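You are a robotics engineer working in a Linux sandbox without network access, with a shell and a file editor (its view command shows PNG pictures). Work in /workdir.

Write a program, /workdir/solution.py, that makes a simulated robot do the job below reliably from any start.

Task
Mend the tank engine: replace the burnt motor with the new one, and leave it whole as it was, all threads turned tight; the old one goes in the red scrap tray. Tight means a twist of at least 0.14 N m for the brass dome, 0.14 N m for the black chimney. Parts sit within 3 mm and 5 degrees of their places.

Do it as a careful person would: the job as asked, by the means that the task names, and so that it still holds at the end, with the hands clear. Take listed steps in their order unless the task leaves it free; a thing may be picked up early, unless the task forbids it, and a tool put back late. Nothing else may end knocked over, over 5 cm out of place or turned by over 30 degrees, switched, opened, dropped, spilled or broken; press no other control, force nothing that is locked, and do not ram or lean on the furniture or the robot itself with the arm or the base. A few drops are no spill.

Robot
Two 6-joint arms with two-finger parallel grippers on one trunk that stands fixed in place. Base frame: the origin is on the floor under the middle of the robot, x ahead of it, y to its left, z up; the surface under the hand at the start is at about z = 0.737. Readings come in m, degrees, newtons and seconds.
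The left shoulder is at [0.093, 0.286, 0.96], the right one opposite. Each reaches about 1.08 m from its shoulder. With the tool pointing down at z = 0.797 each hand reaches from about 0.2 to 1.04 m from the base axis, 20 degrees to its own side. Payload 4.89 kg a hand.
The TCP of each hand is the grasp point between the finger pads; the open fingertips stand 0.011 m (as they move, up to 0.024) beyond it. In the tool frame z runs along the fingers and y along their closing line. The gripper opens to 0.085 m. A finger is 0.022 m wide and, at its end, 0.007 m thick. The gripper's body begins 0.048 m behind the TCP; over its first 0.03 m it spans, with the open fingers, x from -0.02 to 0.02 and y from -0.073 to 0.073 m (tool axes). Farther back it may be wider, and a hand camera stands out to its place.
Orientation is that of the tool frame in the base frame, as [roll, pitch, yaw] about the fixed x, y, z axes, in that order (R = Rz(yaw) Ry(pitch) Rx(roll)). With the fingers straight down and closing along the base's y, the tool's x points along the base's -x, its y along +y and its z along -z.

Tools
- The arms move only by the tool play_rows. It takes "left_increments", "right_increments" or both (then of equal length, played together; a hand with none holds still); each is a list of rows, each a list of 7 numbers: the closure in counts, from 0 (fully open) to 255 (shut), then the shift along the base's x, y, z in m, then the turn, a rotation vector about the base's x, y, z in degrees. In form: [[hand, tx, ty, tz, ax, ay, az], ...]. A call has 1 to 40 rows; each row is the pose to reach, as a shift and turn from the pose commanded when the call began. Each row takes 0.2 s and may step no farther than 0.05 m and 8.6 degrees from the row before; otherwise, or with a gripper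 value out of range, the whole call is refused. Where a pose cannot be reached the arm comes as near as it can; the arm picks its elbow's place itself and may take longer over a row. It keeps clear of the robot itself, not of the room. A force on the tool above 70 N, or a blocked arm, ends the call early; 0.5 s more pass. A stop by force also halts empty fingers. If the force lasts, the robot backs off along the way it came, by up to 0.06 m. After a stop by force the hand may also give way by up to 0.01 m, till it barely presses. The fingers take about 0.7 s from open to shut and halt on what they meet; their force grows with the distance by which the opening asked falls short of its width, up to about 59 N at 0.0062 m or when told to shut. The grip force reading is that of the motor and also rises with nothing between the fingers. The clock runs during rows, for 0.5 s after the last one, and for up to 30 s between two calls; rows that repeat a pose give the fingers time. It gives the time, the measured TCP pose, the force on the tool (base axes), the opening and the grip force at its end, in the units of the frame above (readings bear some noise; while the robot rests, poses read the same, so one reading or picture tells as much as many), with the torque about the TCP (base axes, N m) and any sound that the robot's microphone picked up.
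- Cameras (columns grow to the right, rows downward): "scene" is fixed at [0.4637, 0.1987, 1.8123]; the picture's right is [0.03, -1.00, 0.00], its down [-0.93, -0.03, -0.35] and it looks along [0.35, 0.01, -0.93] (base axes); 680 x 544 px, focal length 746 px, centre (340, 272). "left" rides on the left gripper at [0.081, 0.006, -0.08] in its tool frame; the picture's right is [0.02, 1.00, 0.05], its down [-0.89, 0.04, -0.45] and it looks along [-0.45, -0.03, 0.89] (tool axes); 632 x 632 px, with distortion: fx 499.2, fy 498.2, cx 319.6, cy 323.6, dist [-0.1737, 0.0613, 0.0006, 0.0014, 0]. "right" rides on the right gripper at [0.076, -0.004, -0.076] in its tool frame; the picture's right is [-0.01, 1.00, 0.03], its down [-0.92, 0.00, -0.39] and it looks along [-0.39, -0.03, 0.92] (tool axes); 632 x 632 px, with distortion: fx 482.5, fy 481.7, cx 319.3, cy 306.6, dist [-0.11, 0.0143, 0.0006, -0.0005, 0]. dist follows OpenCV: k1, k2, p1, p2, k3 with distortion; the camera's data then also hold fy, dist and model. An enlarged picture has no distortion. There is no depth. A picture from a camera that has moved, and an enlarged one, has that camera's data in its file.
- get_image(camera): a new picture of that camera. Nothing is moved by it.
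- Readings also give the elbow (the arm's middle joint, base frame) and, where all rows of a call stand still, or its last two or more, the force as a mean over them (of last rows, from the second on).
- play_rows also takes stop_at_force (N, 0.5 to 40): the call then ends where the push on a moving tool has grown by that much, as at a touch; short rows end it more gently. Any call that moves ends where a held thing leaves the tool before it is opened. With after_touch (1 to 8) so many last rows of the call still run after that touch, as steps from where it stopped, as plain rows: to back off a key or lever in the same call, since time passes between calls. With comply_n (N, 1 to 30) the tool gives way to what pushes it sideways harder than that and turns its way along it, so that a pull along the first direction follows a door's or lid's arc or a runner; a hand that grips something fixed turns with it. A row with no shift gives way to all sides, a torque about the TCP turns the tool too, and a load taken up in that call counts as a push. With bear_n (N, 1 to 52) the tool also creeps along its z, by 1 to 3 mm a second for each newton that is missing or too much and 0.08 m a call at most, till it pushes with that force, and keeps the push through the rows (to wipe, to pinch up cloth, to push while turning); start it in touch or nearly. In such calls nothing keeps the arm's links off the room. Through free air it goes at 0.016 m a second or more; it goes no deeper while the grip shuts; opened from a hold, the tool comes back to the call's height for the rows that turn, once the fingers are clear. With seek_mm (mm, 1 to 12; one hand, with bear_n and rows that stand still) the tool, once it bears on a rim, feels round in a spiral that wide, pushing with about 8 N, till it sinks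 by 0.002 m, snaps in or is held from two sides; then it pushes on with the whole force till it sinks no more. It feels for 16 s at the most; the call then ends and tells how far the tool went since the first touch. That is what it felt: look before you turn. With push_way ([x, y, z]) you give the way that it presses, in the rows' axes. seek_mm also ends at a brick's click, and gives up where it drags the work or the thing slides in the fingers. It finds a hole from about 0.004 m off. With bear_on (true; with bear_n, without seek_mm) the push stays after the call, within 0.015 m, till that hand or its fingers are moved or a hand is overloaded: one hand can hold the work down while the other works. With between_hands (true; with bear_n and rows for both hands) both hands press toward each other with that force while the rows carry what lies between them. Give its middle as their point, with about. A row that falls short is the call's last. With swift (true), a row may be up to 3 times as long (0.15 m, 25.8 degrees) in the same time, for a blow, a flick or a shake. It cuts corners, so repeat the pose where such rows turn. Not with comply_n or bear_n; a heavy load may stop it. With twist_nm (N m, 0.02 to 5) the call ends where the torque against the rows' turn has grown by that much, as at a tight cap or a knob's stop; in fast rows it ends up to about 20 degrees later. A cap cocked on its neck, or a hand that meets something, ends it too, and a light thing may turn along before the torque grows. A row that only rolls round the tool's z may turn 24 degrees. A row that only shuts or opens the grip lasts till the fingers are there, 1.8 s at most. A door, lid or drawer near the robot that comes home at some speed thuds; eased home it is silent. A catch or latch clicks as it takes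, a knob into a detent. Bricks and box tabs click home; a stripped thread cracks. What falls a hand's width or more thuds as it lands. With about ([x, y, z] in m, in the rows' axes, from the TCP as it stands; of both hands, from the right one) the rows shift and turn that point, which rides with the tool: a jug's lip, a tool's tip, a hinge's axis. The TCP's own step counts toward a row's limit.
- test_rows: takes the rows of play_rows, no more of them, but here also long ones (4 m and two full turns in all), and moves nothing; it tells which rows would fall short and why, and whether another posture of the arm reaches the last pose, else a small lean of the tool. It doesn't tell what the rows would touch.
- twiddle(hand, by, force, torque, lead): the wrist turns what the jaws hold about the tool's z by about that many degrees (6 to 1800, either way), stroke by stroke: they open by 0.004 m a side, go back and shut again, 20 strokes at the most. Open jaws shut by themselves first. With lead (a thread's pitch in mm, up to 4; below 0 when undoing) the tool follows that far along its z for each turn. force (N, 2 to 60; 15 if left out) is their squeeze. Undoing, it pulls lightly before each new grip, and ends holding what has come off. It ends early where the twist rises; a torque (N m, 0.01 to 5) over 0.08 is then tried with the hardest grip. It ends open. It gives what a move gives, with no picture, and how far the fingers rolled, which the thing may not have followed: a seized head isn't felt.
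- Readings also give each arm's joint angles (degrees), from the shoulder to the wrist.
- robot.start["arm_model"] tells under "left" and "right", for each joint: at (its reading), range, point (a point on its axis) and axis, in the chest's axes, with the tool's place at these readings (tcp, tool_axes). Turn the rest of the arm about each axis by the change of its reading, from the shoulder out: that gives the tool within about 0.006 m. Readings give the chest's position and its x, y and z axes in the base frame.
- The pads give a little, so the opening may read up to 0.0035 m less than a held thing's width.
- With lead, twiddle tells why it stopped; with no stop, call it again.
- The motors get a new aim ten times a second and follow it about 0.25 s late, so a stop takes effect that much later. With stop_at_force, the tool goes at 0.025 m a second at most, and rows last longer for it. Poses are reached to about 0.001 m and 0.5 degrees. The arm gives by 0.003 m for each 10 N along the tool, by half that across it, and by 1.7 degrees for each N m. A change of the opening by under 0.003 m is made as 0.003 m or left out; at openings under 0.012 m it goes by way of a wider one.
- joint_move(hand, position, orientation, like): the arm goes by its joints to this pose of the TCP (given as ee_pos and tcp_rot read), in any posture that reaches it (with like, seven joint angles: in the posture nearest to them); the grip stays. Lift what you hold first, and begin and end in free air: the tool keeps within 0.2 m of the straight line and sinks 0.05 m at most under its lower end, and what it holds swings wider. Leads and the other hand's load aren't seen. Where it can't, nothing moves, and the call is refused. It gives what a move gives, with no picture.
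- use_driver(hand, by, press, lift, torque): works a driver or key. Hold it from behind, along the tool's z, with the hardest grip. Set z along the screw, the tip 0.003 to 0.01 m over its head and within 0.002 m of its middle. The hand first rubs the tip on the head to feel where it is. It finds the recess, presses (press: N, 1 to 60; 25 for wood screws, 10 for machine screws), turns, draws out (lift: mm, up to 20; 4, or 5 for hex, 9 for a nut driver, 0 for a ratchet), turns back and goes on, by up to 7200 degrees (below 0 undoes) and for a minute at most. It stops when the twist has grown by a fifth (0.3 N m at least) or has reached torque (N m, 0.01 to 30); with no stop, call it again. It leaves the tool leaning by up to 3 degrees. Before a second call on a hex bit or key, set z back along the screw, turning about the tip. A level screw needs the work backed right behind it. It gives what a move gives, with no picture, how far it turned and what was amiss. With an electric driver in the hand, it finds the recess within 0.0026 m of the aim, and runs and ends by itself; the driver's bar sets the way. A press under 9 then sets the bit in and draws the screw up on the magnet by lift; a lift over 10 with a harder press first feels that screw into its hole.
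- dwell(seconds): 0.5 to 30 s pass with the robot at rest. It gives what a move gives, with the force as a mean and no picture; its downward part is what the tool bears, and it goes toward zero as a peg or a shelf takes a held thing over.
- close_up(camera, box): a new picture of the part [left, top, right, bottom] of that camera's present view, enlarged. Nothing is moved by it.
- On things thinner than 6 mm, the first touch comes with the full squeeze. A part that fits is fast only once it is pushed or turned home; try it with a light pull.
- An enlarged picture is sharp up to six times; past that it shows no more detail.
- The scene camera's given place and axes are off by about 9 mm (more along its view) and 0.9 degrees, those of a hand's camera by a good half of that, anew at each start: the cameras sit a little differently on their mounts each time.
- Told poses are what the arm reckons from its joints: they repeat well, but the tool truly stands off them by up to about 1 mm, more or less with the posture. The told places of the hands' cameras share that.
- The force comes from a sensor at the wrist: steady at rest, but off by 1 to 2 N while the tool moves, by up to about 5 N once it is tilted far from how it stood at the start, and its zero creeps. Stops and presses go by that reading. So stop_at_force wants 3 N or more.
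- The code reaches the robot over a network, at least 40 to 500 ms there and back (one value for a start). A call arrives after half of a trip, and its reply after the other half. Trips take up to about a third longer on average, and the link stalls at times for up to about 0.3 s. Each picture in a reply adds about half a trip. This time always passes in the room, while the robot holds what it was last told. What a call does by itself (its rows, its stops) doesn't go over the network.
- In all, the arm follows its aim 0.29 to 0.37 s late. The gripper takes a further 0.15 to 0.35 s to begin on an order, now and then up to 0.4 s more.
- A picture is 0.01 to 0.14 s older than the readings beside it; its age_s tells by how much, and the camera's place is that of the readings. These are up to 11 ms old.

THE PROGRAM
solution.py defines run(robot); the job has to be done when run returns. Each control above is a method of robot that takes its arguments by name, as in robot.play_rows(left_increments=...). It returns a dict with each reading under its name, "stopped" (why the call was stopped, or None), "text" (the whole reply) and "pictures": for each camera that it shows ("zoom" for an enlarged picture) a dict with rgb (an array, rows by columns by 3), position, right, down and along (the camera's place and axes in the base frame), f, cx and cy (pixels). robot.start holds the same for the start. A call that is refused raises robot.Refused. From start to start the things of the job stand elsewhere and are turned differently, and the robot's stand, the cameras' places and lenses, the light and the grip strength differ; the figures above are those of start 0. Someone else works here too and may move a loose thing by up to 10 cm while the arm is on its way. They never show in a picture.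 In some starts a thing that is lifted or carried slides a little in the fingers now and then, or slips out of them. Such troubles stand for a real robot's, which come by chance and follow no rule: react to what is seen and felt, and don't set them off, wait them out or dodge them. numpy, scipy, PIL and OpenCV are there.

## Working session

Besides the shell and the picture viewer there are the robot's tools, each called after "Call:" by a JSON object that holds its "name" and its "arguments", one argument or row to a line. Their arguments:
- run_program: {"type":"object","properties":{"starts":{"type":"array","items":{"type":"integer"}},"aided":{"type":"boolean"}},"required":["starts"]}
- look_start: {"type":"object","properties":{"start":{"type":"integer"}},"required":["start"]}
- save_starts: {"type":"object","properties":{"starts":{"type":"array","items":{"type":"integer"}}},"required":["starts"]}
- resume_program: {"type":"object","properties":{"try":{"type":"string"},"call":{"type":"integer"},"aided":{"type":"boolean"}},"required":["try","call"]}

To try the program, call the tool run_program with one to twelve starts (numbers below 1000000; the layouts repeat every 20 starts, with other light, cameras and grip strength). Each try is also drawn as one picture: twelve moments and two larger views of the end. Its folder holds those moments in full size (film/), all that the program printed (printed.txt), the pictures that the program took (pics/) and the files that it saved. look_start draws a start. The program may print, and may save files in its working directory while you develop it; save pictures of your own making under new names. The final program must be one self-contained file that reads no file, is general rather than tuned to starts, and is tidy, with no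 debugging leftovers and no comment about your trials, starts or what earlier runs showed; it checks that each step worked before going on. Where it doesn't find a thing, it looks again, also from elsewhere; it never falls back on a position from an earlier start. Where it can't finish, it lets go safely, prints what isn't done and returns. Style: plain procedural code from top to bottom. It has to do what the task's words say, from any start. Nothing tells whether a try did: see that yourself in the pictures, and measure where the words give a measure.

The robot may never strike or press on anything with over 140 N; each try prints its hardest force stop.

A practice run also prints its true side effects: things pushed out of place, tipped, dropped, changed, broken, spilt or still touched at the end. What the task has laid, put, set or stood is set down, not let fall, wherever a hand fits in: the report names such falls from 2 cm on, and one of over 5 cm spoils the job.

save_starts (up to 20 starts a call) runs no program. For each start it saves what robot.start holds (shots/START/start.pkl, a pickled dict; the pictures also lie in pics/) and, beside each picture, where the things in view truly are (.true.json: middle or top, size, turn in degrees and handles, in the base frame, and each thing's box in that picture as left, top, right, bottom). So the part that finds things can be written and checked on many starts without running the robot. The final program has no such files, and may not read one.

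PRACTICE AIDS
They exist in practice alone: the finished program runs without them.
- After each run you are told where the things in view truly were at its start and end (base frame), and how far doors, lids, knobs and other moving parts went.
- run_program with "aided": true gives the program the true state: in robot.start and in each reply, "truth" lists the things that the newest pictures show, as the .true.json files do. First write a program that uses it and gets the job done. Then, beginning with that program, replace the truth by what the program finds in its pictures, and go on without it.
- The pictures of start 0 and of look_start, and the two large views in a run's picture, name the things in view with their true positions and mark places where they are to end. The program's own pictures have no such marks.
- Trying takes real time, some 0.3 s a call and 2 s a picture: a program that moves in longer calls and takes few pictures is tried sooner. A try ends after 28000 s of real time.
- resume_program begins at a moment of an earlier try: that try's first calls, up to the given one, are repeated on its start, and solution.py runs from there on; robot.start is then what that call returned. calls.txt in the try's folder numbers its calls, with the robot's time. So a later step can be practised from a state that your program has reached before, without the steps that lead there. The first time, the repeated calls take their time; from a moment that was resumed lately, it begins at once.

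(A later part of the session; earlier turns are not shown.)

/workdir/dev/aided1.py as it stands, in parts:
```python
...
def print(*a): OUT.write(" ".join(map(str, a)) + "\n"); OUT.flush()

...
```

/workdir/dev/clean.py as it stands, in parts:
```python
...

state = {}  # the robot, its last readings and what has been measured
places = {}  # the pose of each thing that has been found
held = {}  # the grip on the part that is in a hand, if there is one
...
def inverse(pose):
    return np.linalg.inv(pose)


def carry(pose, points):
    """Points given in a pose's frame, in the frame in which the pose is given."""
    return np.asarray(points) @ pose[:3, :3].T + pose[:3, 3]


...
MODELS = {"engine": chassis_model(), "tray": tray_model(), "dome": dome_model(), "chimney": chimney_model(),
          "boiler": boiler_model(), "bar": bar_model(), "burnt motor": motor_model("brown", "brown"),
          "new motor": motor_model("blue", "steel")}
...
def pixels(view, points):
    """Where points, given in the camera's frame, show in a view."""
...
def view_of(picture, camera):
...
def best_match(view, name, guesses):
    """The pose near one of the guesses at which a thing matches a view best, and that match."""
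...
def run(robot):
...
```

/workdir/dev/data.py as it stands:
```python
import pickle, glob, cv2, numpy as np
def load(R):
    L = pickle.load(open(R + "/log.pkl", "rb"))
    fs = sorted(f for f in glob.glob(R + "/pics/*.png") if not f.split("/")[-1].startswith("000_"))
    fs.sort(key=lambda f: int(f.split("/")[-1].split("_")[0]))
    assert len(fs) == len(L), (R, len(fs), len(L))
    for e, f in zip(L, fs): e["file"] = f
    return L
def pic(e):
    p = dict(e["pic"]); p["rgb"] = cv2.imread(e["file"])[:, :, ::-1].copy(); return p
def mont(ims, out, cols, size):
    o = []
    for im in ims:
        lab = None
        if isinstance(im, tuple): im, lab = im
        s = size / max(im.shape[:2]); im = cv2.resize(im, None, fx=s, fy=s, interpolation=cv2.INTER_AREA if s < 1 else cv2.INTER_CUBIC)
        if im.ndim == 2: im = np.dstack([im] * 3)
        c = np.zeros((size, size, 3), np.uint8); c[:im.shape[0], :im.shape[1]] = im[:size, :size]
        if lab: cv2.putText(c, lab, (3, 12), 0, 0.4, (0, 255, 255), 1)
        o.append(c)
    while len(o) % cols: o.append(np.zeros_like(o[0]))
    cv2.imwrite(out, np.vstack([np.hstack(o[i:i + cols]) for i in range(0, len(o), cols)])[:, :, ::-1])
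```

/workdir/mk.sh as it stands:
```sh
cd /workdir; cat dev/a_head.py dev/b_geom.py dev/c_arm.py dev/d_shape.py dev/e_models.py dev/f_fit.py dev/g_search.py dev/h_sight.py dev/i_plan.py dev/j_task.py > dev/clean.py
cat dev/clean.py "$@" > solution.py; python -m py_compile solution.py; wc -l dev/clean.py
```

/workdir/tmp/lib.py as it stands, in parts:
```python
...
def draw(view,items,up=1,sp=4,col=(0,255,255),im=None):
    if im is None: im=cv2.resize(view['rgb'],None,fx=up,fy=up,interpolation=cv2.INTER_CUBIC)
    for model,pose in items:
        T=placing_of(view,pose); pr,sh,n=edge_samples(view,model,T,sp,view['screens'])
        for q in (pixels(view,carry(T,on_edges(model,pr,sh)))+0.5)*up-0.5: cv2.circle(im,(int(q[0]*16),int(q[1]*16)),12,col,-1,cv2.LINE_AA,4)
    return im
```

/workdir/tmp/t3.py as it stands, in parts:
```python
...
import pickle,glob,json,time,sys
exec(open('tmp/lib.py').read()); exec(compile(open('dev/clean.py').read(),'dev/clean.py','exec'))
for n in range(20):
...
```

```bash
cd /workdir && cat > tmp/lib2.py <<'E'
exec(open('tmp/lib.py').read()); exec(compile(open('dev/clean.py').read(),'dev/clean.py','exec'))
_LC={}
def entry(run,n):
    R=glob.glob('runs/'+run.replace(':','_start'))[0]
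    if R not in _LC: _LC[R]=load(R)
    e=_LC[R][n]; v=dict(e['view']); v['rgb']=cv2.imread(e['file'])[:,:,::-1].copy()
    state.clear(); state.update(e['state'],readings=e['readings']); places.clear(); places.update(e['places']); held.clear(); held.update(e['held'])
    v.pop('pose'); return view_of(v,e['cam']),e
def crop(im,v,pose,r,up=1):
    c=carry(inverse(v['pose']),[carry(pose,[0,0,.012])]); q=(pixels(v,c)[0]*up).astype(int); h=int(r*v['f']/c[0,2]*up)
    return im[max(0,q[1]-h):q[1]+h,max(0,q[0]-h):q[0]+h]
E
cat > tmp/sv.py <<'E'
exec(open('tmp/lib2.py').read())
ims=[]
for a in sys.argv[3:]:
    run,n,*o=a.split(','); v,e=entry(run,int(n)); v['rgb']=(255*(v['rgb']/255.)**0.8).astype(np.uint8); im=v['rgb'].copy(); lab=a
    for name,g,p,m in e['fits'][-2:]:
        if o: p,m=best_match(v,name,[g]); print(a,name,round(m,2),((inverse(g)@p)[:3,3]*1000).round(1))
        if p is not None: im=draw(v,[(MODELS[name],p)],1,7,im=im); lab+=' %s %.2f'%(name,m)
    ims.append((im,lab))
mont(ims,'tmp/m.png',int(sys.argv[1]),int(sys.argv[2]))
E
python tmp/sv.py 4 490 013:41,28 013:59,25 013:56,34 013:56,73 013:54,31 013:58,50 013:59,56 013:43,35; sed 's/ | yaw//g; s/ tilt / t/g; s/  */ /g' runs/013_start58/out.txt | awk '$1>255 && $1<540' | grep -v "roll\|grip\|take True" | cut -c1-120 | head -70
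```

```text
 257.2 v29 new motor match 0.95 (669.6 -240.9 755.4 -7.2 t0.1) d (0.6 -0.1 2.4 0.2 t3.1) 
 268.8 v30 engine match 0.96 (697.0 -27.5 803.4 -81.6 t0.1) d (-0.5 -1.5 -0.3 -0.1 t0.2) 
 270.5 v31 engine match 0.98 (697.2 -27.7 802.8 -81.5 t0.2) d (0.2 0.2 -0.6 0.0 t0.1) 
 270.5 v32 new motor match 0.97 (696.4 -30.2 825.0 -81.0 t0.0) d (0.2 -0.5 -0.1 0.5 t0.0) HELD
 275.5 lower engine (1.9 0.0 0.0 0.0 t0.0) True short 0.6
 278.3 v33 engine match 0.91 (696.8 -27.5 803.2 -81.5 t0.3) d (-0.3 -0.3 0.4 -0.0 t0.3) 
 278.3 v34 new motor match 0.91 (697.4 -29.1 802.9 -81.6 t0.6) d (-0.5 -0.3 -1.0 -0.0 t0.8) 
 278.3 is_at new motor engine True (-0.3 0.4 -0.4 -0.0 t0.4)
 278.3 BRING ('bar', 'engine')
 282.3 v35 bar match 0.97 (397.6 -63.3 743.8 -81.4 t2.0) d (-0.2 0.1 0.0 -0.0 t0.0) 
 293.2 v36 engine match 0.97 (697.0 -27.4 803.3 -81.6 t0.2) d (-0.1 0.2 0.1 -0.0 t0.2) 
 294.5 v37 engine match 0.94 (697.3 -27.5 803.4 -81.6 t0.2) d (0.2 0.3 0.0 0.0 t0.1) 
 294.5 v38 bar match 0.94 (696.4 -26.6 877.5 -81.1 t2.3) d (-0.5 -0.4 -0.1 0.2 t2.1) HELD
 300.6 lower engine (0.0 0.0 20.0 0.0 t0.0) True short -0.0
 303.6 v39 engine match 0.84 (697.4 -27.4 803.2 -81.5 t1.0) d (-0.1 0.0 -0.2 0.0 t0.8) 
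 303.6 v39 bar match 0.98 (697.5 -25.3 821.0 -81.7 t1.3) d (-1.5 -0.5 -2.2 0.0 t1.6) 
 303.6 is_at bar engine False (-2.1 0.3 -2.3 -0.2 t1.2)
 305.1 v40 engine match 0.79 (697.4 -27.2 803.4 -81.5 t1.1) d (-0.3 0.2 0.1 -0.1 t0.3) 
 305.1 v40 bar match 0.90 (697.7 -26.4 822.2 -81.7 t1.2) d (1.4 -0.2 1.1 0.1 t0.0) 
 315.5 v41 engine match 0.93 (697.5 -27.4 803.3 -81.4 t0.7) d (-0.3 0.2 -0.3 0.1 t0.3) 
 316.8 v42 engine match 0.97 (697.6 -27.2 803.2 -81.3 t0.5) d (-0.2 0.1 -0.1 0.0 t0.2) 
 316.8 v43 bar match 0.98 (698.2 -27.5 878.0 -80.9 t1.0) d (-0.2 0.4 0.7 0.3 t0.6) HELD
 322.9 lower engine (0.0 0.0 20.0 0.0 t0.0) True short 0.2
 325.7 v44 engine match 0.83 (697.8 -26.8 803.3 -81.3 t0.6) d (-0.3 0.3 0.1 -0.0 t0.1) 
 325.7 v44 bar match 0.87 (697.9 -26.0 822.2 -81.5 t1.1) d (-0.2 -0.2 -1.3 -0.1 t1.4) 
 325.7 is_at bar engine True (-1.1 0.2 -1.2 -0.2 t1.3)
 325.7 BRING ('boiler', 'engine')
 328.9 v45 boiler match 0.79 (492.9 -48.5 742.1 -81.4 t0.1) d (-0.5 0.1 0.1 -0.0 t0.0) 
 340.1 v46 engine match 0.74 (697.9 -28.0 803.5 -81.5 t0.5) d (0.8 0.0 0.0 -0.3 t0.0) 
 341.5 v47 engine match 0.96 (698.3 -27.9 801.4 -81.8 t2.5) d (-0.1 0.3 -2.0 -0.2 t2.2) 
 341.5 v48 boiler match 0.92 (699.3 -28.5 891.4 -82.1 t0.7) d (0.6 0.4 1.1 -0.2 t0.1) HELD
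 352.4 v49 engine match 0.88 (697.0 -27.9 801.5 -82.3 t2.5) d (-0.1 -1.3 0.1 -0.4 t0.0) 
 352.4 v50 boiler match 0.06 (698.9 -29.2 884.0 -83.4 t2.9) d (1.5 0.8 -0.7 -1.2 t0.1) HELD
 352.4 lower engine (0.0 0.0 0.0 0.0 t0.0) False short 83.1
 358.9 lower bench (-9.6 -205.9 -60.3 0.0 t0.0) False short 39.7
 366.2 lower bench (-9.6 -205.9 -60.3 90.0 t0.0) False short 39.8
 378.0 lower bench (-9.6 -205.9 -60.3 180.0 t0.0) False short 39.4
 386.8 lower bench (-9.6 -301.7 -60.3 0.0 t0.0) True short 36.2
 389.6 v51 boiler match 0.91 (396.7 -61.5 741.8 -81.4 t0.1) d (-2.7 -0.2 -37.2 -0.3 t0.2) 
 389.6 is_at boiler engine False (-9.2 -301.5 -62.5 0.9 t2.6)
 391.0 v52 boiler match 0.85 (396.7 -61.4 742.2 -81.5 t0.1) d (-0.1 0.1 0.4 -0.0 t0.0) 
 402.0 v53 engine match 0.91 (697.3 -28.0 803.6 -82.1 t3.0) d (0.2 0.2 2.1 0.3 t0.5) 
 403.4 v54 engine match 0.95 (697.7 -27.9 803.5 -82.4 t3.0) d (-0.1 0.4 -0.0 -0.3 t0.0) 
 403.4 v55 boiler match 0.91 (697.5 -28.8 891.8 -82.3 t3.5) d (0.5 0.1 1.2 0.0 t0.4) HELD
 414.2 v56 engine match 0.90 (697.7 -28.3 803.5 -82.5 t3.0) d (0.4 -0.1 -0.1 -0.1 t0.0) 
 414.2 v57 boiler match 0.91 (698.0 -28.3 889.9 -82.2 t3.0) d (-0.1 0.1 -0.0 0.0 t0.3) HELD
 425.1 v58 engine match 0.93 (697.5 -28.2 804.0 -82.5 t2.9) d (-0.1 -0.2 0.5 0.1 t0.3) 
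 425.1 v59 boiler match 0.90 (697.6 -28.4 890.3 -82.7 t2.8) d (-0.6 0.2 0.4 0.1 t0.3) HELD
 435.5 v60 engine match 0.94 (697.5 -27.9 803.8 -82.5 t2.8) d (-0.3 0.0 -0.1 -0.1 t0.0) 
 435.5 v61 boiler match 0.91 (697.8 -27.4 891.2 -82.1 t2.9) d (-0.4 -0.1 0.1 0.1 t0.2) HELD
 446.5 v62 engine match 0.93 (697.3 -28.4 803.9 -82.8 t2.8) d (0.4 -0.3 0.1 -0.2 t0.0) 
 446.5 v63 boiler match 0.90 (697.2 -27.3 890.9 -82.6 t2.6) d (0.1 -0.2 0.3 0.0 t0.1) HELD
 457.4 v64 engine match 0.93 (697.3 -27.9 804.3 -82.9 t2.5) d (-0.5 0.0 0.4 -0.0 t0.4) 
 457.4 v65 boiler match 0.93 (697.8 -27.7 891.2 -82.5 t2.0) d (-0.7 -0.1 0.0 0.1 t0.7) HELD
 467.3 lower engine (0.0 0.0 0.0 0.0 t0.0) False short 79.2
 474.2 lower bench (-9.6 -205.9 -60.3 0.0 t0.0) True short 0.5
 477.5 v66 boiler match 0.73 (492.3 -49.5 742.1 -81.2 t0.1) d (0.0 -0.7 -1.1 0.1 t0.1) 
 477.5 is_at boiler engine False (-6.5 -205.0 -65.7 1.7 t2.6)
 478.9 v67 boiler match 0.77 (492.2 -49.3 742.2 -81.2 t0.1) d (-0.2 -0.0 0.1 0.0 t0.1) 
 489.6 v68 engine match 0.84 (697.3 -28.5 804.3 -82.9 t2.6) d (0.6 -0.1 -0.0 0.0 t0.0) 
 490.9 v69 engine match 0.93 (697.3 -28.6 804.1 -82.9 t2.5) d (0.1 0.0 -0.2 -0.0 t0.0) 
 490.9 v70 boiler match 0.91 (698.5 -28.6 891.4 -82.3 t2.7) d (0.3 0.9 0.4 0.4 t0.1) HELD
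 502.0 v71 engine match 0.93 (697.4 -28.6 804.1 -82.8 t2.6) d (-0.0 0.1 0.1 0.1 t0.0) 
 502.0 v72 boiler match 0.91 (697.7 -28.8 891.5 -82.8 t2.6) d (-0.1 0.0 -0.1 0.1 t0.3) HELD
 513.1 v73 engine match 0.90 (697.2 -28.5 804.2 -82.9 t2.6) d (-0.1 -0.2 0.1 -0.0 t0.0) 
 513.1 v74 boiler match 0.91 (697.2 -28.4 890.9 -82.9 t2.3) d (-0.0 -0.0 0.3 0.0 t0.1) HELD
 523.4 v75 engine match 0.95 (697.3 -28.6 804.3 -83.0 t2.6) d (0.1 -0.0 -0.0 -0.1 t0.0) 
 523.4 v76 boiler match 0.91 (697.8 -28.3 891.4 -82.8 t2.5) d (-0.0 -0.4 -0.0 -0.0 t0.1) HELD
 534.5 v77 engine match 0.93 (697.4 -28.4 804.3 -82.9 t2.6) d (-0.1 0.1 -0.0 0.1 t0.0) 
 534.5 v78 boiler match 0.90 (696.9 -28.2 891.7 -83.4 t2.3) d (-0.3 0.0 0.3 -0.0 t0.2) HELD
```

View /workdir/tmp/m.png

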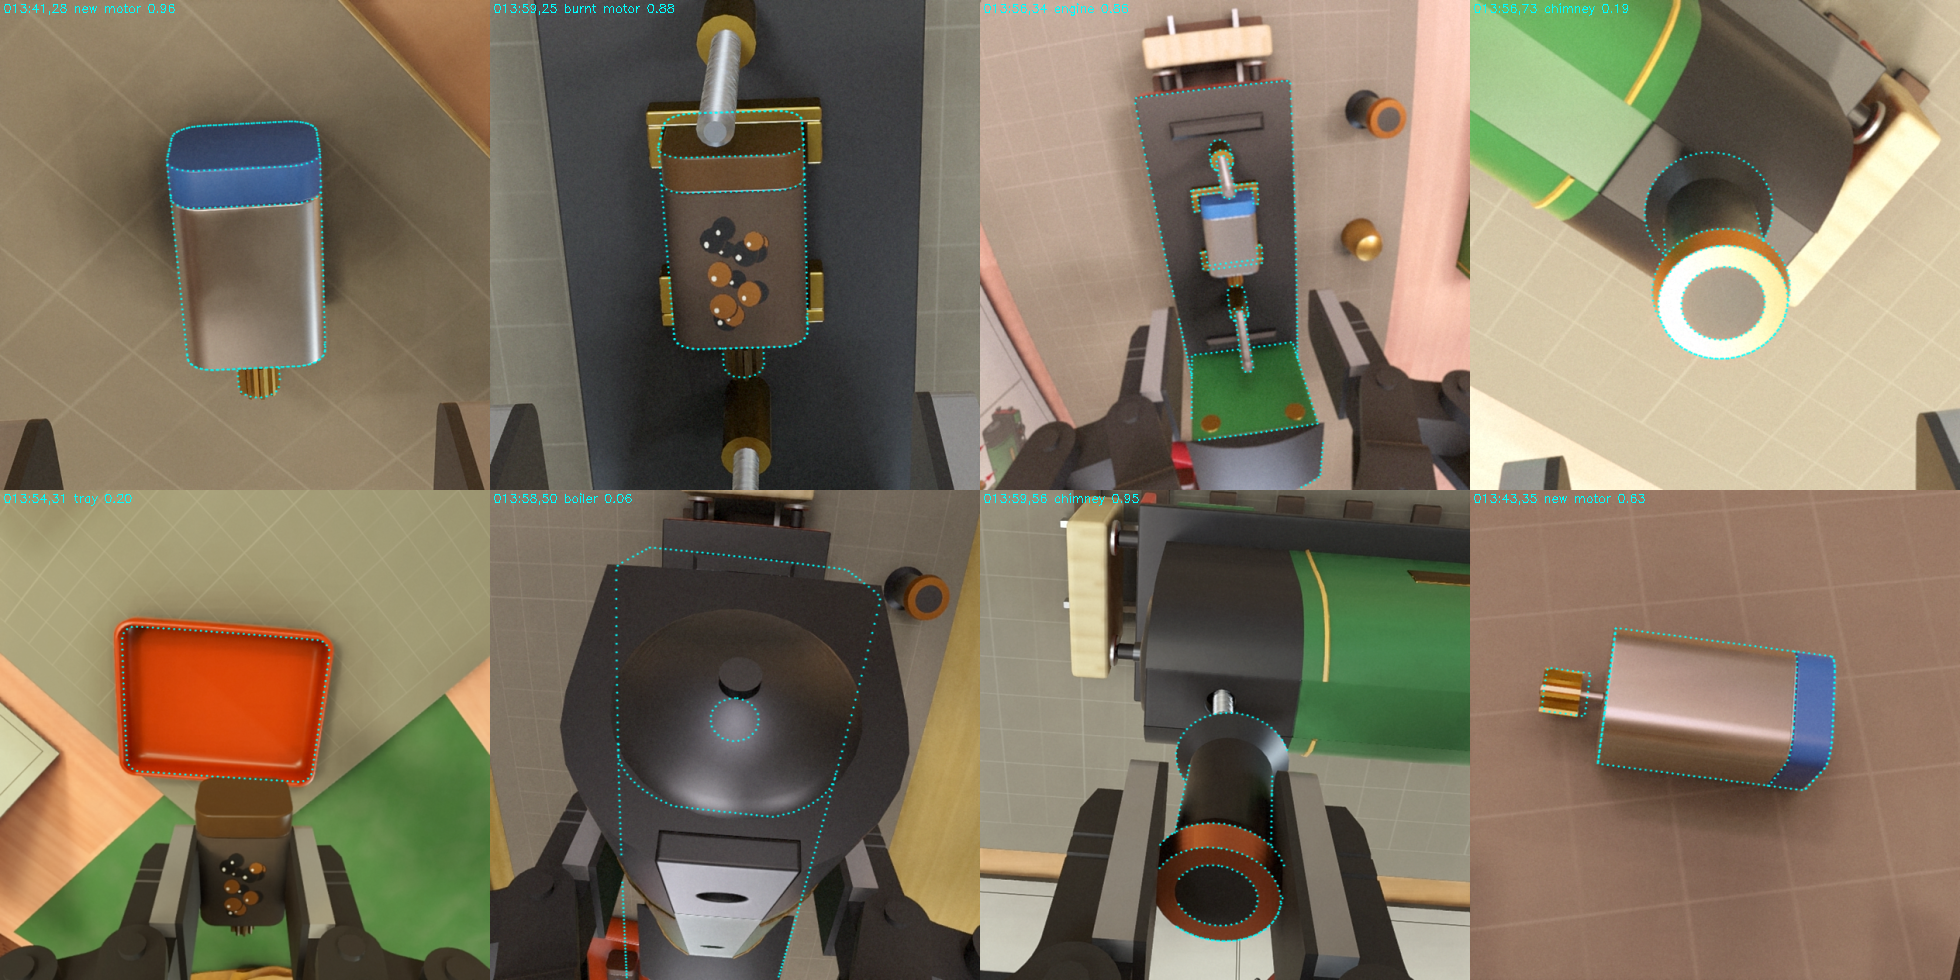

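```bash
cd /workdir && cat mk.sh && wc -l dev/*.py && cat dev/a_head.py dev/b_geom.py dev/c_arm.py
```

```text
cd /workdir; cat dev/a_head.py dev/b_geom.py dev/c_arm.py dev/d_shape.py dev/e_models.py dev/f_fit.py dev/g_search.py dev/h_sight.py dev/i_plan.py dev/j_task.py > dev/clean.py
cat dev/clean.py "$@" > solution.py; python -m py_compile solution.py; wc -l dev/clean.py
    31 dev/a_head.py
   216 dev/aided1.py
    51 dev/b_geom.py
    38 dev/ba.py
    62 dev/base.py
   170 dev/c_arm.py
    86 dev/cal.py
  1189 dev/clean.py
  1189 dev/clean_v1.py
    56 dev/d_shape.py
    22 dev/data.py
    24 dev/e1.py
    39 dev/e2.py
    57 dev/e3.py
    57 dev/e4.py
    49 dev/e5.py
   119 dev/e_models.py
   122 dev/f_fit.py
   111 dev/g_search.py
   194 dev/h_sight.py
    90 dev/i_plan.py
   245 dev/j_task.py
    13 dev/mont.py
    91 dev/pm.py
    11 dev/show.py
    28 dev/summ.py
    21 dev/summ1.py
    50 dev/z_log.py
  4431 total
"""Mend the tank engine: open it up, swap the burnt motor for the new one, close it again.

Lengths are in metres and angles in degrees. A pose is a 4 x 4 matrix. A part's own frame has
its origin in the middle of its underside, x toward the engine's front and z up.
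"""
import cv2
import numpy as np
from scipy.spatial import ConvexHull
from scipy.spatial.transform import Rotation

HANDS = ("left", "right")
UP = np.array([0.0, 0.0, 1.0])
FINGERS_DOWN = np.diag([1.0, -1.0, -1.0, 1.0])
FULL_OPENING = 0.085
WRIST_LIMIT = 170.0
JOINTS = [0, 1, 3, 4, 5, 6]
TABLE_HEIGHT = 0.737  # only roughly known: it sets where the search for the engine begins
THREAD_PITCH = 0.0007
SQUEEZE = 0.009  # by how much the opening asked falls short of a part's width
TIGHT = 0.23  # N m, with a margin over the 0.14 that is asked for

# How far a thing may be from a guess: sideways, in height, in tilt, in yaw, in size and in width.
FINE = (0.001, 0.0005, 0.1, 0.5, 0, 0)
CLOSE = (0.003, 0.001, 0.3, 2, 0, 0)
ROUGH = (0.009, 0.008, 5, 6, 0, 0)
UNSIZED = (0.012, 0.004, 0.5, 5, 0.03, 0.02)
GOOD_MATCH = 0.62

state = {}  # the robot, its last readings and what has been measured
places = {}  # the pose of each thing that has been found
held = {}  # the grip on the part that is in a hand, if there is one


# ---------------------------------------------------------------- poses

def frame(position=(0, 0, 0), yaw=0.0, pitch=0.0, roll=0.0):
    pose = np.eye(4)
    pose[:3, :3] = Rotation.from_euler("xyz", [roll, pitch, yaw], degrees=True).as_matrix()
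    pose[:3, 3] = position
    return pose


def inverse(pose):
    return np.linalg.inv(pose)


def carry(pose, points):
    """Points given in a pose's frame, in the frame in which the pose is given."""
    return np.asarray(points) @ pose[:3, :3].T + pose[:3, 3]


def moved(pose, shift=(0, 0, 0), turn=(0, 0, 0)):
    """The pose shifted, and turned about its origin by a rotation vector, in the outer axes."""
    new = pose.copy()
    new[:3, :3] = cv2.Rodrigues(np.radians(np.asarray(turn, float)))[0] @ pose[:3, :3]
    new[:3, 3] += shift
    return new


def turn_between(first, second):
    return Rotation.from_matrix(second[:3, :3] @ first[:3, :3].T).as_rotvec(degrees=True)


def length(vector):
    return float(np.linalg.norm(vector))


def unit(vectors):
    return vectors / (np.linalg.norm(vectors, axis=-1, keepdims=True) + 1e-12)


def heading(pose):
    return float(np.degrees(np.arctan2(pose[1, 0], pose[0, 0])))


def angle_between(first, second):
    return float(np.degrees(np.arccos(np.clip(unit(first) @ unit(second), -1, 1))))


def hand_down(position, yaw):
    """A tool pose with the fingers straight down and the camera on the side given by yaw."""
    return frame(position, yaw) @ FINGERS_DOWN


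# ---------------------------------------------------------------- the arms

def reading(hand, name):
    return np.array(state["readings"][hand + "_" + name], float)


def tool(hand):
    roll, pitch, yaw = reading(hand, "tcp_rot")
    return frame(reading(hand, "ee_pos"), yaw, pitch, roll)


def other(hand):
    return HANDS[1 - HANDS.index(hand)]


def arm_base(hand):
    return np.array(state["robot"].start["arm_model"][hand]["point"][0][:2])


def nearest_hand(spot):
    return min(HANDS, key=lambda hand: length(arm_base(hand) - spot))


def arm_pose(hand, joints):
    """The tool's pose at these joint angles, and how each joint moves it."""
    model = state["robot"].start["arm_model"][hand]
    chain = frame(state["readings"]["chest position"])
    axes, points = [], []
    for j in JOINTS:
        axis, point = np.array(model["axis"][j]), np.array(model["point"][j])
        axes.append(chain[:3, :3] @ axis)
        points.append(carry(chain, point))
        link = moved(np.eye(4), turn=axis * (joints[j] - model["at"][j]))
        link[:3, 3] = point - link[:3, :3] @ point
        chain = chain @ link
    tip = np.eye(4)
    tip[:3, :3], tip[:3, 3] = np.array(model["tool_axes"]).T, model["tcp"]
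    pose = chain @ tip
    return pose, np.hstack([np.cross(axes, pose[:3, 3] - np.array(points)), axes]).T


def joints_for(hand, pose, joints=None):
    """Joint angles that reach the pose, the wrist's roll unbounded; None if it is out of reach."""
    joints = np.array(state["robot"].start["arm_model"][hand]["at"] if joints is None else joints)
    roll = arm_pose(hand, joints)[0][:3, :2].T @ pose[:3, 0]
    spin = arm_pose(hand, joints)[1][3:, 5] @ arm_pose(hand, joints)[0][:3, 2]
    joints[6] += np.degrees(np.arctan2(roll[1], roll[0])) * np.sign(spin)
    for _ in range(30):
        now, rates = arm_pose(hand, joints)
        miss = np.r_[pose[:3, 3] - now[:3, 3], np.radians(turn_between(now, pose))]
        if length(miss) < 2e-4:
            return joints if 12 < joints[3] < 155 and 20 < joints[5] < 160 else None
        step = np.linalg.solve(rates.T @ rates + 1e-5 * np.eye(6), rates.T @ miss)
        joints[JOINTS] += np.degrees(step) * min(1.0, 0.4 / np.abs(step).max())
    return None


def can_reach(hand, *poses):
    for pose in poses:
        joints = joints_for(hand, pose)
        if joints is None or abs((joints[6] + 180) % 360 - 180) > WRIST_LIMIT + 2:
            return False
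    return True


def wrist_room(hand):
    """How far the downward tool can still roll: (clockwise, anticlockwise), seen from above."""
    joints = reading(hand, "joint angles")
    angle = joints[6] * np.sign(arm_pose(hand, joints)[1][5, 5])
    return WRIST_LIMIT + angle, WRIST_LIMIT - angle


def row(hand, shift=(0, 0, 0), turn=(0, 0, 0)):
    closure = 255 * (1 - np.clip(state["opening"][hand] / FULL_OPENING, 0, 1))
    return [int(round(closure)), *map(float, shift), *map(float, turn)]


def play(hand, rows, **limits):
    """Play rows with one hand; tell whether the call was stopped."""
    reply = state["robot"].play_rows(**{hand + "_increments": rows}, **limits)
    state["readings"] = reply
    return bool(reply["stopped"])


def set_jaws(hand, opening):
    state["opening"][hand] = opening
    play(hand, [row(hand)])
    return float(reading(hand, "gripper_width"))


def slide(hand, shift, pace=0.02, **limits):
    """Shift the tool in a straight line, by at most pace in a row."""
    count = int(np.clip(np.ceil(length(shift) / pace), 1, 40))
    return play(hand, [row(hand, np.asarray(shift) * (k + 1) / count) for k in range(count)], **limits)


def leg(hand, first, last, joints, pace):
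    """Poses from first to last, rolling the way that the wrist allows, and the joints at the end."""
    joints = joints_for(hand, last, joints)
    if joints is None:
        raise RuntimeError("a pose is out of the %s arm's reach" % hand)
    tilt = unit(np.cross(first[:3, 2], last[:3, 2])) * angle_between(first[:3, 2], last[:3, 2])
    roll = heading(inverse(moved(first, turn=tilt)) @ last)
    wraps = 360 * np.round(joints[6] / 360)
    joints[6] -= wraps
    roll -= wraps * np.sign(arm_pose(hand, joints)[1][3:, 5] @ last[:3, 2])
    shift = last[:3, 3] - first[:3, 3]
    count = int(np.ceil(max(1, length(shift) / pace, np.hypot(roll, length(tilt)) / 8.4)))
    shares = np.arange(1, count + 1) / count
    return [moved(first @ frame(yaw=roll * s), shift * s, tilt * s) for s in shares], joints


def glide(hand, *waypoints, pace=0.04):
    """Move the tool through free air along straight legs; tell whether it was stopped."""
    begin, joints = tool(hand), reading(hand, "joint angles")
    path = [begin]
    for waypoint in waypoints:
        poses, joints = leg(hand, path[-1], waypoint, joints, pace)
        path += poses
    path.append(path[-1])
    for k in range(0, len(path) - 1, 40):
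        rows = [row(hand, pose[:3, 3] - path[k][:3, 3], turn_between(path[k], pose))
                for pose in path[k + 1:k + 41]]
        if play(hand, rows):
            return True
    return False


def settle(hand, pose):
    """Take out what is left of the way to a pose that has to be met exactly."""
    for _ in range(2):
        now = tool(hand)
        if length(pose[:3, 3] - now[:3, 3]) > 0.0003 or length(turn_between(now, pose)) > 0.35:
            glide(hand, pose, pace=0.02)


def aloft(hand, pose):
    """The pose raised to the height at which a load clears the engine, drawn in where need be."""
    pose = moved(pose, UP * max(0.0, state["safe height"] - pose[2, 3]))
    inward = unit(np.r_[arm_base(hand) - pose[:2, 3], 0])
    for _ in range(40):
        if joints_for(hand, pose) is not None:
            break
        pose = moved(pose, 0.01 * inward)
    return pose


def rest_pose(hand):
    return hand_down([0.40, 0.50 if hand == "left" else -0.50, 1.05], 180)


def retire(hand):
    """Take a hand out of the way."""
    if length(tool(hand)[:3, 3] - rest_pose(hand)[:3, 3]) > 0.02:
        glide(hand, aloft(hand, tool(hand)), rest_pose(hand), pace=0.048)


def travel(hand, goal):
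    """Go up, across and down to a pose in free air; tell whether the move was stopped."""
    retire(other(hand))
    now = tool(hand)
    if length((goal - now)[:2, 3]) < 0.02 and length(turn_between(now, goal)) < 20:
        return glide(hand, goal)
    route = [now]
    for pose in (aloft(hand, now), aloft(hand, goal), goal):
        if np.abs(pose - route[-1]).max() > 1e-6:
            route.append(pose)
    return glide(hand, *route[1:])
```

```bash
cd /workdir && cat dev/d_shape.py dev/e_models.py dev/f_fit.py
```

```text
# ---------------------------------------------------------------- shapes (in mm)

def shape(solids=(), lines=(), paint=()):
    """A model made of convex solids, of lines drawn on them, and of (colour, points) samples."""
    pieces = [np.array(piece, float) for piece in [*solids, *lines]]
    ends = np.cumsum([len(piece) for piece in pieces])
    spans = [np.arange(end - len(piece), end) for piece, end in zip(pieces, ends)]
    faces = [np.unique(ConvexHull(solid).equations.round(4), axis=0) for solid in solids]
    return {"points": np.vstack(pieces), "solids": spans[:len(solids)], "faces": faces,
            "lines": spans[len(solids):], "paint": [(c, np.array(p, float)) for c, p in paint]}


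def assembly(*members):
    """One model out of (model, pose) pairs, with the engine's main colours only."""
    solids, lines, paint = [], [], []
    for model, pose in members:
        points = carry(pose, model["points"])
        solids += [points[span] for span in model["solids"]]
        lines += [points[span] for span in model["lines"]]
        paint += [(colour, carry(pose, spots)) for colour, spots in model["paint"] if colour in ("green", "black")]
    return shape(solids, lines, paint)


def grid(xs, ys, zs):
    return np.array([(x, y, z) for x in xs for y in ys for z in zs], float)


def ring(radius, z, x=0.0, count=32):
    angles = np.linspace(0, 2 * np.pi, count + 1)
    return np.c_[x + radius * np.cos(angles), radius * np.sin(angles), np.full(count + 1, z)]


def turned(profile, x=0.0, count=32):
    """A solid of revolution from (radius, z) pairs."""
    return np.vstack([ring(radius, z, x, count)[:-1] for radius, z in profile])


def across(section, *xs):
    """A section, given as (y, z) pairs, at each of these x."""
    return np.array([(x, y, z) for x in xs for y, z in section], float)


def rectangle(x0, x1, half, z):
    return [(x0, -half, z), (x1, -half, z), (x1, half, z), (x0, half, z), (x0, -half, z)]


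def rounded(width, height, radius):
    """The closed outline of a rectangle with round corners that stands on z = 0."""
    outline = []
    for quarter, (sy, sz) in enumerate([(1, 1), (-1, 1), (-1, -1), (1, -1)]):
        for angle in np.radians(90 * quarter + np.linspace(0, 90, 6)):
            outline.append((sy * (width / 2 - radius) + radius * np.cos(angle),
                            height / 2 + sz * (height / 2 - radius) + radius * np.sin(angle)))
    return outline + outline[:1]


def fingertip(opening):
    """How far the fingertips stand beyond the TCP at this opening."""
    return np.sqrt(57.15 ** 2 - (opening / 2 - 5.65) ** 2) - 32.6


def pad_face(opening, y):
    corners = [(x, max(z, 5)) for x, z in rounded(21.9, 42.5, 4.8)[:12] + [(-10.95, 0), (10.95, 0)]]
    return [(x, y, z - 42.5 + fingertip(opening)) for x, z in corners]


def pads_model(opening):
    solids, lines = [], []
    for side in (-1, 1):
        inner, seam, outer = (pad_face(opening, side * (opening / 2 + y)) for y in (0.07, 1.65, 6.7))
        solids.append(inner + outer)
        lines += [[seam[-1], seam[0]], [inner[-1], outer[-1]]]
    return shape(solids, lines)


def fingers_model(opening):
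    """A roomy outline of all that the fingers hide from the hand's camera."""
    tip, solids = fingertip(opening), []
    for side in (-1, 1):
        y = side * (opening / 2 + np.array([-4, -0.3, 6, 14, 24, 40]))
        solids += [grid((-12, 12), y[1:4], (tip + 1, tip - 60)),
                   np.vstack([grid((-9, 9), y[2:4], [tip - 4]), grid((-14, 14), y[2:5], [tip - 36])]),
                   grid((-20, 20), y, (tip - 35, tip - 70))]
    return shape(solids)


def hand_points(opening):
    """Points all over the fingers, knuckles, wrist and camera, to try for collisions."""
    tip, half = fingertip(opening), opening / 2
    side = np.vstack([pad_face(opening, half), pad_face(opening, half + 7),
                      grid((-8, 0, 8), [half + 14], [tip - 7]),
                      grid(np.linspace(-20, 20, 6), np.linspace(half, half + 24, 4), [tip - 36]),
                      grid(np.linspace(-20, 20, 6), np.linspace(half, min(half + 50, 73), 6), [-36])])
    return np.vstack([side, side * [1, -1, 1], ring(50, -78), ring(55, -160),
                      grid(np.linspace(50, 110, 8), np.linspace(-30, 30, 8), [-66])])


def dome_model():
    return shape([turned([(13.15, 0), (11.7, 2.8)]), turned([(11.7, 1), (11.7, 15.15), (9.25, 21), (3, 22.5)])],
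                 [ring(9.25, 21)], [("brass", turned([(11.7, 9), (5, 22.1)], count=8))])


def chimney_model():
    return shape([turned([(12.2, 0), (8.75, 5.25)]), turned([(8.75, 1), (8.75, 32)]),
                  turned([(11.35, 31.05), (10.45, 35.35)])], [ring(6.75, 35.35), ring(10.45, 35.35)],
                 [("copper", turned([(8.6, 35.4)], count=8)), ("black", turned([(3, 35.4), (8.8, 12)], count=6))])


def boiler_model():
    flank = [(25.3, 0)] + [(25.3 * np.cos(a), 28.7 + 25.43 * np.sin(a)) for a in np.linspace(0, 1.184, 8)]
    section = flank + [(-y, z) for y, z in flank[::-1]]
    return shape([across(section, -83.85, 61.5)],
                 [across(section, 22.55), ring(4.05, 52.25, -STUD, 16), ring(4.05, 52.25, STUD, 16)],
                 [("green", across(section[4:14:3], -68, -20, 5)), ("black", across(section[4:14:3], 30, 54))])


def bar_model():
    return shape([grid((-53.5, 53.5), (-10.65, 10.65), (0, 11.65))],
                 [rectangle(-53.5, 53.5, 10.65, 11.65), ring(3.2, 11.65, -STUD, 16), ring(3.2, 11.65, STUD, 16)],
                 [("brass", grid((-30, -10, 10, 30), (-5, 5), [11.7]))])


def motor_model(cap_colour, can_colour):
    section = rounded(25.3, 20.45, 4.95)
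    pinion = [(y, z + 10.2) for y, z, _ in ring(4, 0, count=12)]
    spots = [(-12.7, 10), (-6, 20.5), (0, 20.5), (6, 20.5), (12.7, 10), (0, -0.1)]
    return shape([across(section, -19.35, 19.35), across(pinion, -30.6, -22.9)],
                 [across(section, x) for x in (-19.35, 12.7, 19.35)],
                 [(cap_colour, across(spots, 16)), (can_colour, across(spots, -16, -12, 6, 10))])


def chassis_model():
    roof = [(35.75 * t, 73 - 8.5 * t * t) for t in np.linspace(-1, 1, 9)]
    solids = [grid((-138.5, 70.85), (-35.9, 35.9), (-0.5, 0)), grid((-136.3, -87), (-32.7, 32.7), (0, 64.5)),
              across(roof, -138.9, -84.95)]
    lines = []
    for end in (-1, 1):
        solids += [turned([(4.9, 0), (4.9, 20.9)], end * STUD, 16),
                   turned([(2.45, 20.9), (2.45, 60.3), (1.5, 61.25)], end * STUD, 16)]
        bracket = [(23, 16.25), (11.7, 16.25), (11.7, 13.55), (20.3, 13.55)]
        bracket += [(x, -y) for x, y in bracket[::-1]] + bracket[:1]
        lines += [ring(4.9, 20.9, end * STUD, 16), [(CRADLE + end * x, y, 5.7) for x, y in bracket]]
    return shape(solids, lines, [("black", grid((-60, -20, 20, 50, 65), (-30, 30), [0]))])


def tray_model():
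    rim, foot = ([(x, y - width / 2, z) for x, y in rounded(long, width, 8)]
                 for long, width, z in ((121, 93.2, 24.9), (108, 82, 0)))
    return shape([rim + foot], paint=[("red", grid((-45, -15, 15, 45), (-32, 0, 32), [25]))])


STUD, CRADLE = 42.0, 2.0
MODELS = {"engine": chassis_model(), "tray": tray_model(), "dome": dome_model(), "chimney": chimney_model(),
          "boiler": boiler_model(), "bar": bar_model(), "burnt motor": motor_model("brown", "brown"),
          "new motor": motor_model("blue", "steel")}
NUTS = ("dome", "chimney")

# Each part's seat on the deck, the lift that frees it, and the height and width at which it is gripped.
PARTS = {"dome": {"seat": (-STUD, 0, 52.8), "lift": 9, "height": 12, "width": 23.4},
         "chimney": {"seat": (STUD, 0, 52.8), "lift": 9, "height": 23, "width": 22.0},
         "boiler": {"seat": (0, 0, 0), "lift": 74, "height": 24, "width": 50.6},
         "bar": {"seat": (0, 0, 20.9), "lift": 41, "height": 9.5, "width": 21.3},
         "burnt motor": {"seat": (CRADLE, 0, 0), "lift": 8, "height": 15, "width": 25.3},
         "new motor": {"seat": (CRADLE, 0, 0), "lift": 8, "height": 15, "width": 25.3}}

# Opposite corners of the track with the wheels on it, and of the room behind it where the leaflet stands.
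KEEP_OUT = [[(-170, -40, -70), (102, 40, -3)], [(-260, 190, -70), (260, 400, 210)]]

# Least and greatest hue, saturation and brightness.
COLOURS = {"brass": ((21, 0.38, 25), (60, 1, 256)), "copper": ((7, 0.3, 30), (40, 1, 256)),
           "green": ((80, 0.14, 25), (158, 1, 256)), "black": ((-60, 0, 0), (300, 0.36, 135)),
           "brown": ((4, 0.17, 15), (36, 0.68, 160)), "red": ((-14, 0.45, 35), (12, 1, 256)),
           "blue": ((198, 0.18, 35), (238, 1, 256)), "steel": ((-60, 0, 65), (300, 0.38, 256))}


# ---------------------------------------------------------------- fitting models to pictures

def pixels(view, points):
    """Where points, given in the camera's frame, show in a view."""
    depth = np.maximum(points[:, 2], 1e-3)
    x, y = points[:, 0] / depth, points[:, 1] / depth
    k1, k2, p1, p2, k3 = view["dist"]
    r2 = np.minimum(x * x + y * y, 1.2)
    gain = 1 + r2 * (k1 + r2 * (k2 + r2 * k3))
    x, y = (x * gain + 2 * p1 * x * y + p2 * (r2 + 2 * x * x),
            y * gain + 2 * p2 * x * y + p1 * (r2 + 2 * y * y))
    return np.c_[view["cx"] + view["f"] * x, view["cy"] + view["fy"] * y] - 0.5


def in_picture(view, spots, margin=2):
    height, width = view["rgb"].shape[:2]
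    return np.all((spots >= margin) & (spots < [width - 1 - margin, height - 1 - margin]), axis=1)


def hidden(points, model, placing):
    """Which points (camera frame) lie behind a model that is placed so in the camera's frame."""
    back = inverse(placing)
    ends, eye = carry(back, points), back[:3, 3]
    covered = np.zeros(len(points), bool)
    for faces in model["faces"]:
        at_eye = faces[:, :3] @ eye + faces[:, 3] + 0.12
        rate = (ends - eye) @ faces[:, :3].T + 1e-9
        cut = -at_eye / rate
        enters, leaves = np.where(rate < 0, cut, 0).max(1), np.where(rate > 0, cut, 1).min(1)
        covered |= enters < np.minimum(leaves, 1)
    return covered


def edge_samples(view, model, placing, spacing, screens=()):
    """Points on the model's visible edges: their segments, their shares of them, their normals."""
    corners = carry(placing, model["points"])
    flat = (corners[:, :2] / np.maximum(corners[:, 2:], 1e-3) * view["f"]).astype(np.float32)
    chains = [span[cv2.convexHull(flat[span], returnPoints=False)[:, 0]] for span in model["solids"]]
    chains = [np.r_[chain, chain[0]] for chain in chains] + model["lines"]
    pairs = np.vstack([np.c_[chain[:-1], chain[1:]] for chain in chains])
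    spans = np.linalg.norm(flat[pairs[:, 1]] - flat[pairs[:, 0]], axis=1) + 1e-6
    spans[corners[pairs, 2].min(1) < 0.02] = 1e-6
    walked = np.cumsum(spans, dtype=float)
    stops = np.arange(spacing / 2, walked[-1], max(spacing, walked[-1] / 2500))
    index = np.searchsorted(walked, stops)
    pairs, shares = pairs[index], (1 - (walked[index] - stops) / spans[index])[:, None]
    first, last = corners[pairs[:, 0]], corners[pairs[:, 1]]
    points = first + shares * (last - first)
    spots = pixels(view, points)
    tangents = unit(pixels(view, points + 1e-4 * unit(last - first)) - spots)
    seen = in_picture(view, spots)
    for screen, where in [(model, placing), *screens]:
        seen[seen] = ~hidden(points[seen], screen, where)
    return pairs[seen], shares[seen], tangents[seen] @ [[0, 1], [-1, 0]]


def on_edges(model, pairs, shares):
    return model["points"][pairs[:, 0]] * (1 - shares) + model["points"][pairs[:, 1]] * shares


def edges_across(view, spots, normals, reach):
    """The clearest colour steps within reach pixels along each normal: offsets and clearness."""
    steps = np.arange(-reach - 2, reach + 3)
    lines = spots[:, None] + steps[None, :, None] * normals[:, None]
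    tangents = (normals @ [[0, 1], [-1, 0]])[:, None]
    profile = np.mean([cv2.remap(view["smooth"], (lines + k * tangents).astype(np.float32), None,
                                 cv2.INTER_LINEAR, borderMode=cv2.BORDER_REPLICATE)
                       for k in (-3, -1.5, 0, 1.5, 3)], axis=0)
    slope = np.linalg.norm(profile[:, 2:] - profile[:, :-2], axis=2)
    before, here, after = slope[:, :-2], slope[:, 1:-1], slope[:, 2:]
    peaks = np.where((here >= before) & (here > after), here, 0)
    fine = steps[2:-2] + np.clip((after - before) / (4 * here - 2 * (before + after) + 1e-6), -0.5, 0.5)
    best = np.argsort(-peaks, axis=1)[:, :5]
    strength = np.maximum(np.take_along_axis(peaks, best, 1) - 3.0, 0)
    return np.take_along_axis(fine, best, 1), strength / (strength + 12.0)


def fit(items, slack, reach):
    """Find the numbers for which models match the edges in their views best.

    An item is (view, model, placing, screens): placing turns the numbers into the model's place in
    the camera's frame, and screens are placed models that may cover it. The numbers start at zero
    and are expected within slack of it; edges are sought reach metres wide at first.
    Gives the numbers and, for each item, the share of its edges that was found.
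    """
    slack = np.array(slack, float)
    numbers, shares = np.zeros(len(slack)), [0.0] * len(items)
    for width in [w for w in (reach, reach, reach / 2, reach / 4) if w > 0.0012] + [0.0012, 0.0007]:
        rates, offsets, clearness, blurs, owners = [], [], [], [], []
        for k, (view, model, placing, screens) in enumerate(items):
            pairs, along, normals = edge_samples(view, model, placing(numbers), 5, screens)
            if len(pairs) < 15:
                continue
            points = on_edges(model, pairs, along)
            seen = carry(placing(numbers), points)
            spots, pixel = pixels(view, seen), np.median(seen[:, 2]) / view["f"]
            wide = max(3, int(np.ceil(width / pixel)))
            found, clear = edges_across(view, spots, normals, wide)
            rates.append(np.array([((pixels(view, carry(placing(numbers + d), points)) - spots)
                                    * normals).sum(1) * 100 for d in np.diag(slack) / 100]).T)
            offsets.append(found)
            clearness.append(clear)
            blurs.append(np.tile([wide / 2, max(wide / 6, 0.6)], (len(pairs), 1)))
            owners.append(np.full(len(pairs), k))
        if not rates:
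            break
        rates, offsets, clearness, blurs = map(np.vstack, (rates, offsets, clearness, blurs))
        change = np.zeros(len(slack))
        for share in np.linspace(0, 1, 8):
            blur = blurs[:, :1] ** (1 - share) * blurs[:, 1:] ** share
            miss = (offsets - (rates @ change)[:, None]) / blur
            weights = clearness ** 2 * np.exp(-miss ** 2 / 2)
            weights /= (weights.sum(1, keepdims=True) + 0.15) * blur ** 2 * 10
            change = np.linalg.solve(rates.T @ (rates * weights.sum(1)[:, None]) + np.eye(len(slack)),
                                     rates.T @ (weights * offsets).sum(1) - numbers / slack)
        numbers = numbers + change * slack
        met = np.where(np.abs(miss) < 2, np.minimum(clearness / 0.3, 1), 0).max(1)
        owners = np.concatenate(owners)
        shares = [met[owners == k].sum() / max(1, np.sum(owners == k)) for k in range(len(items))]
    return numbers, shares
```

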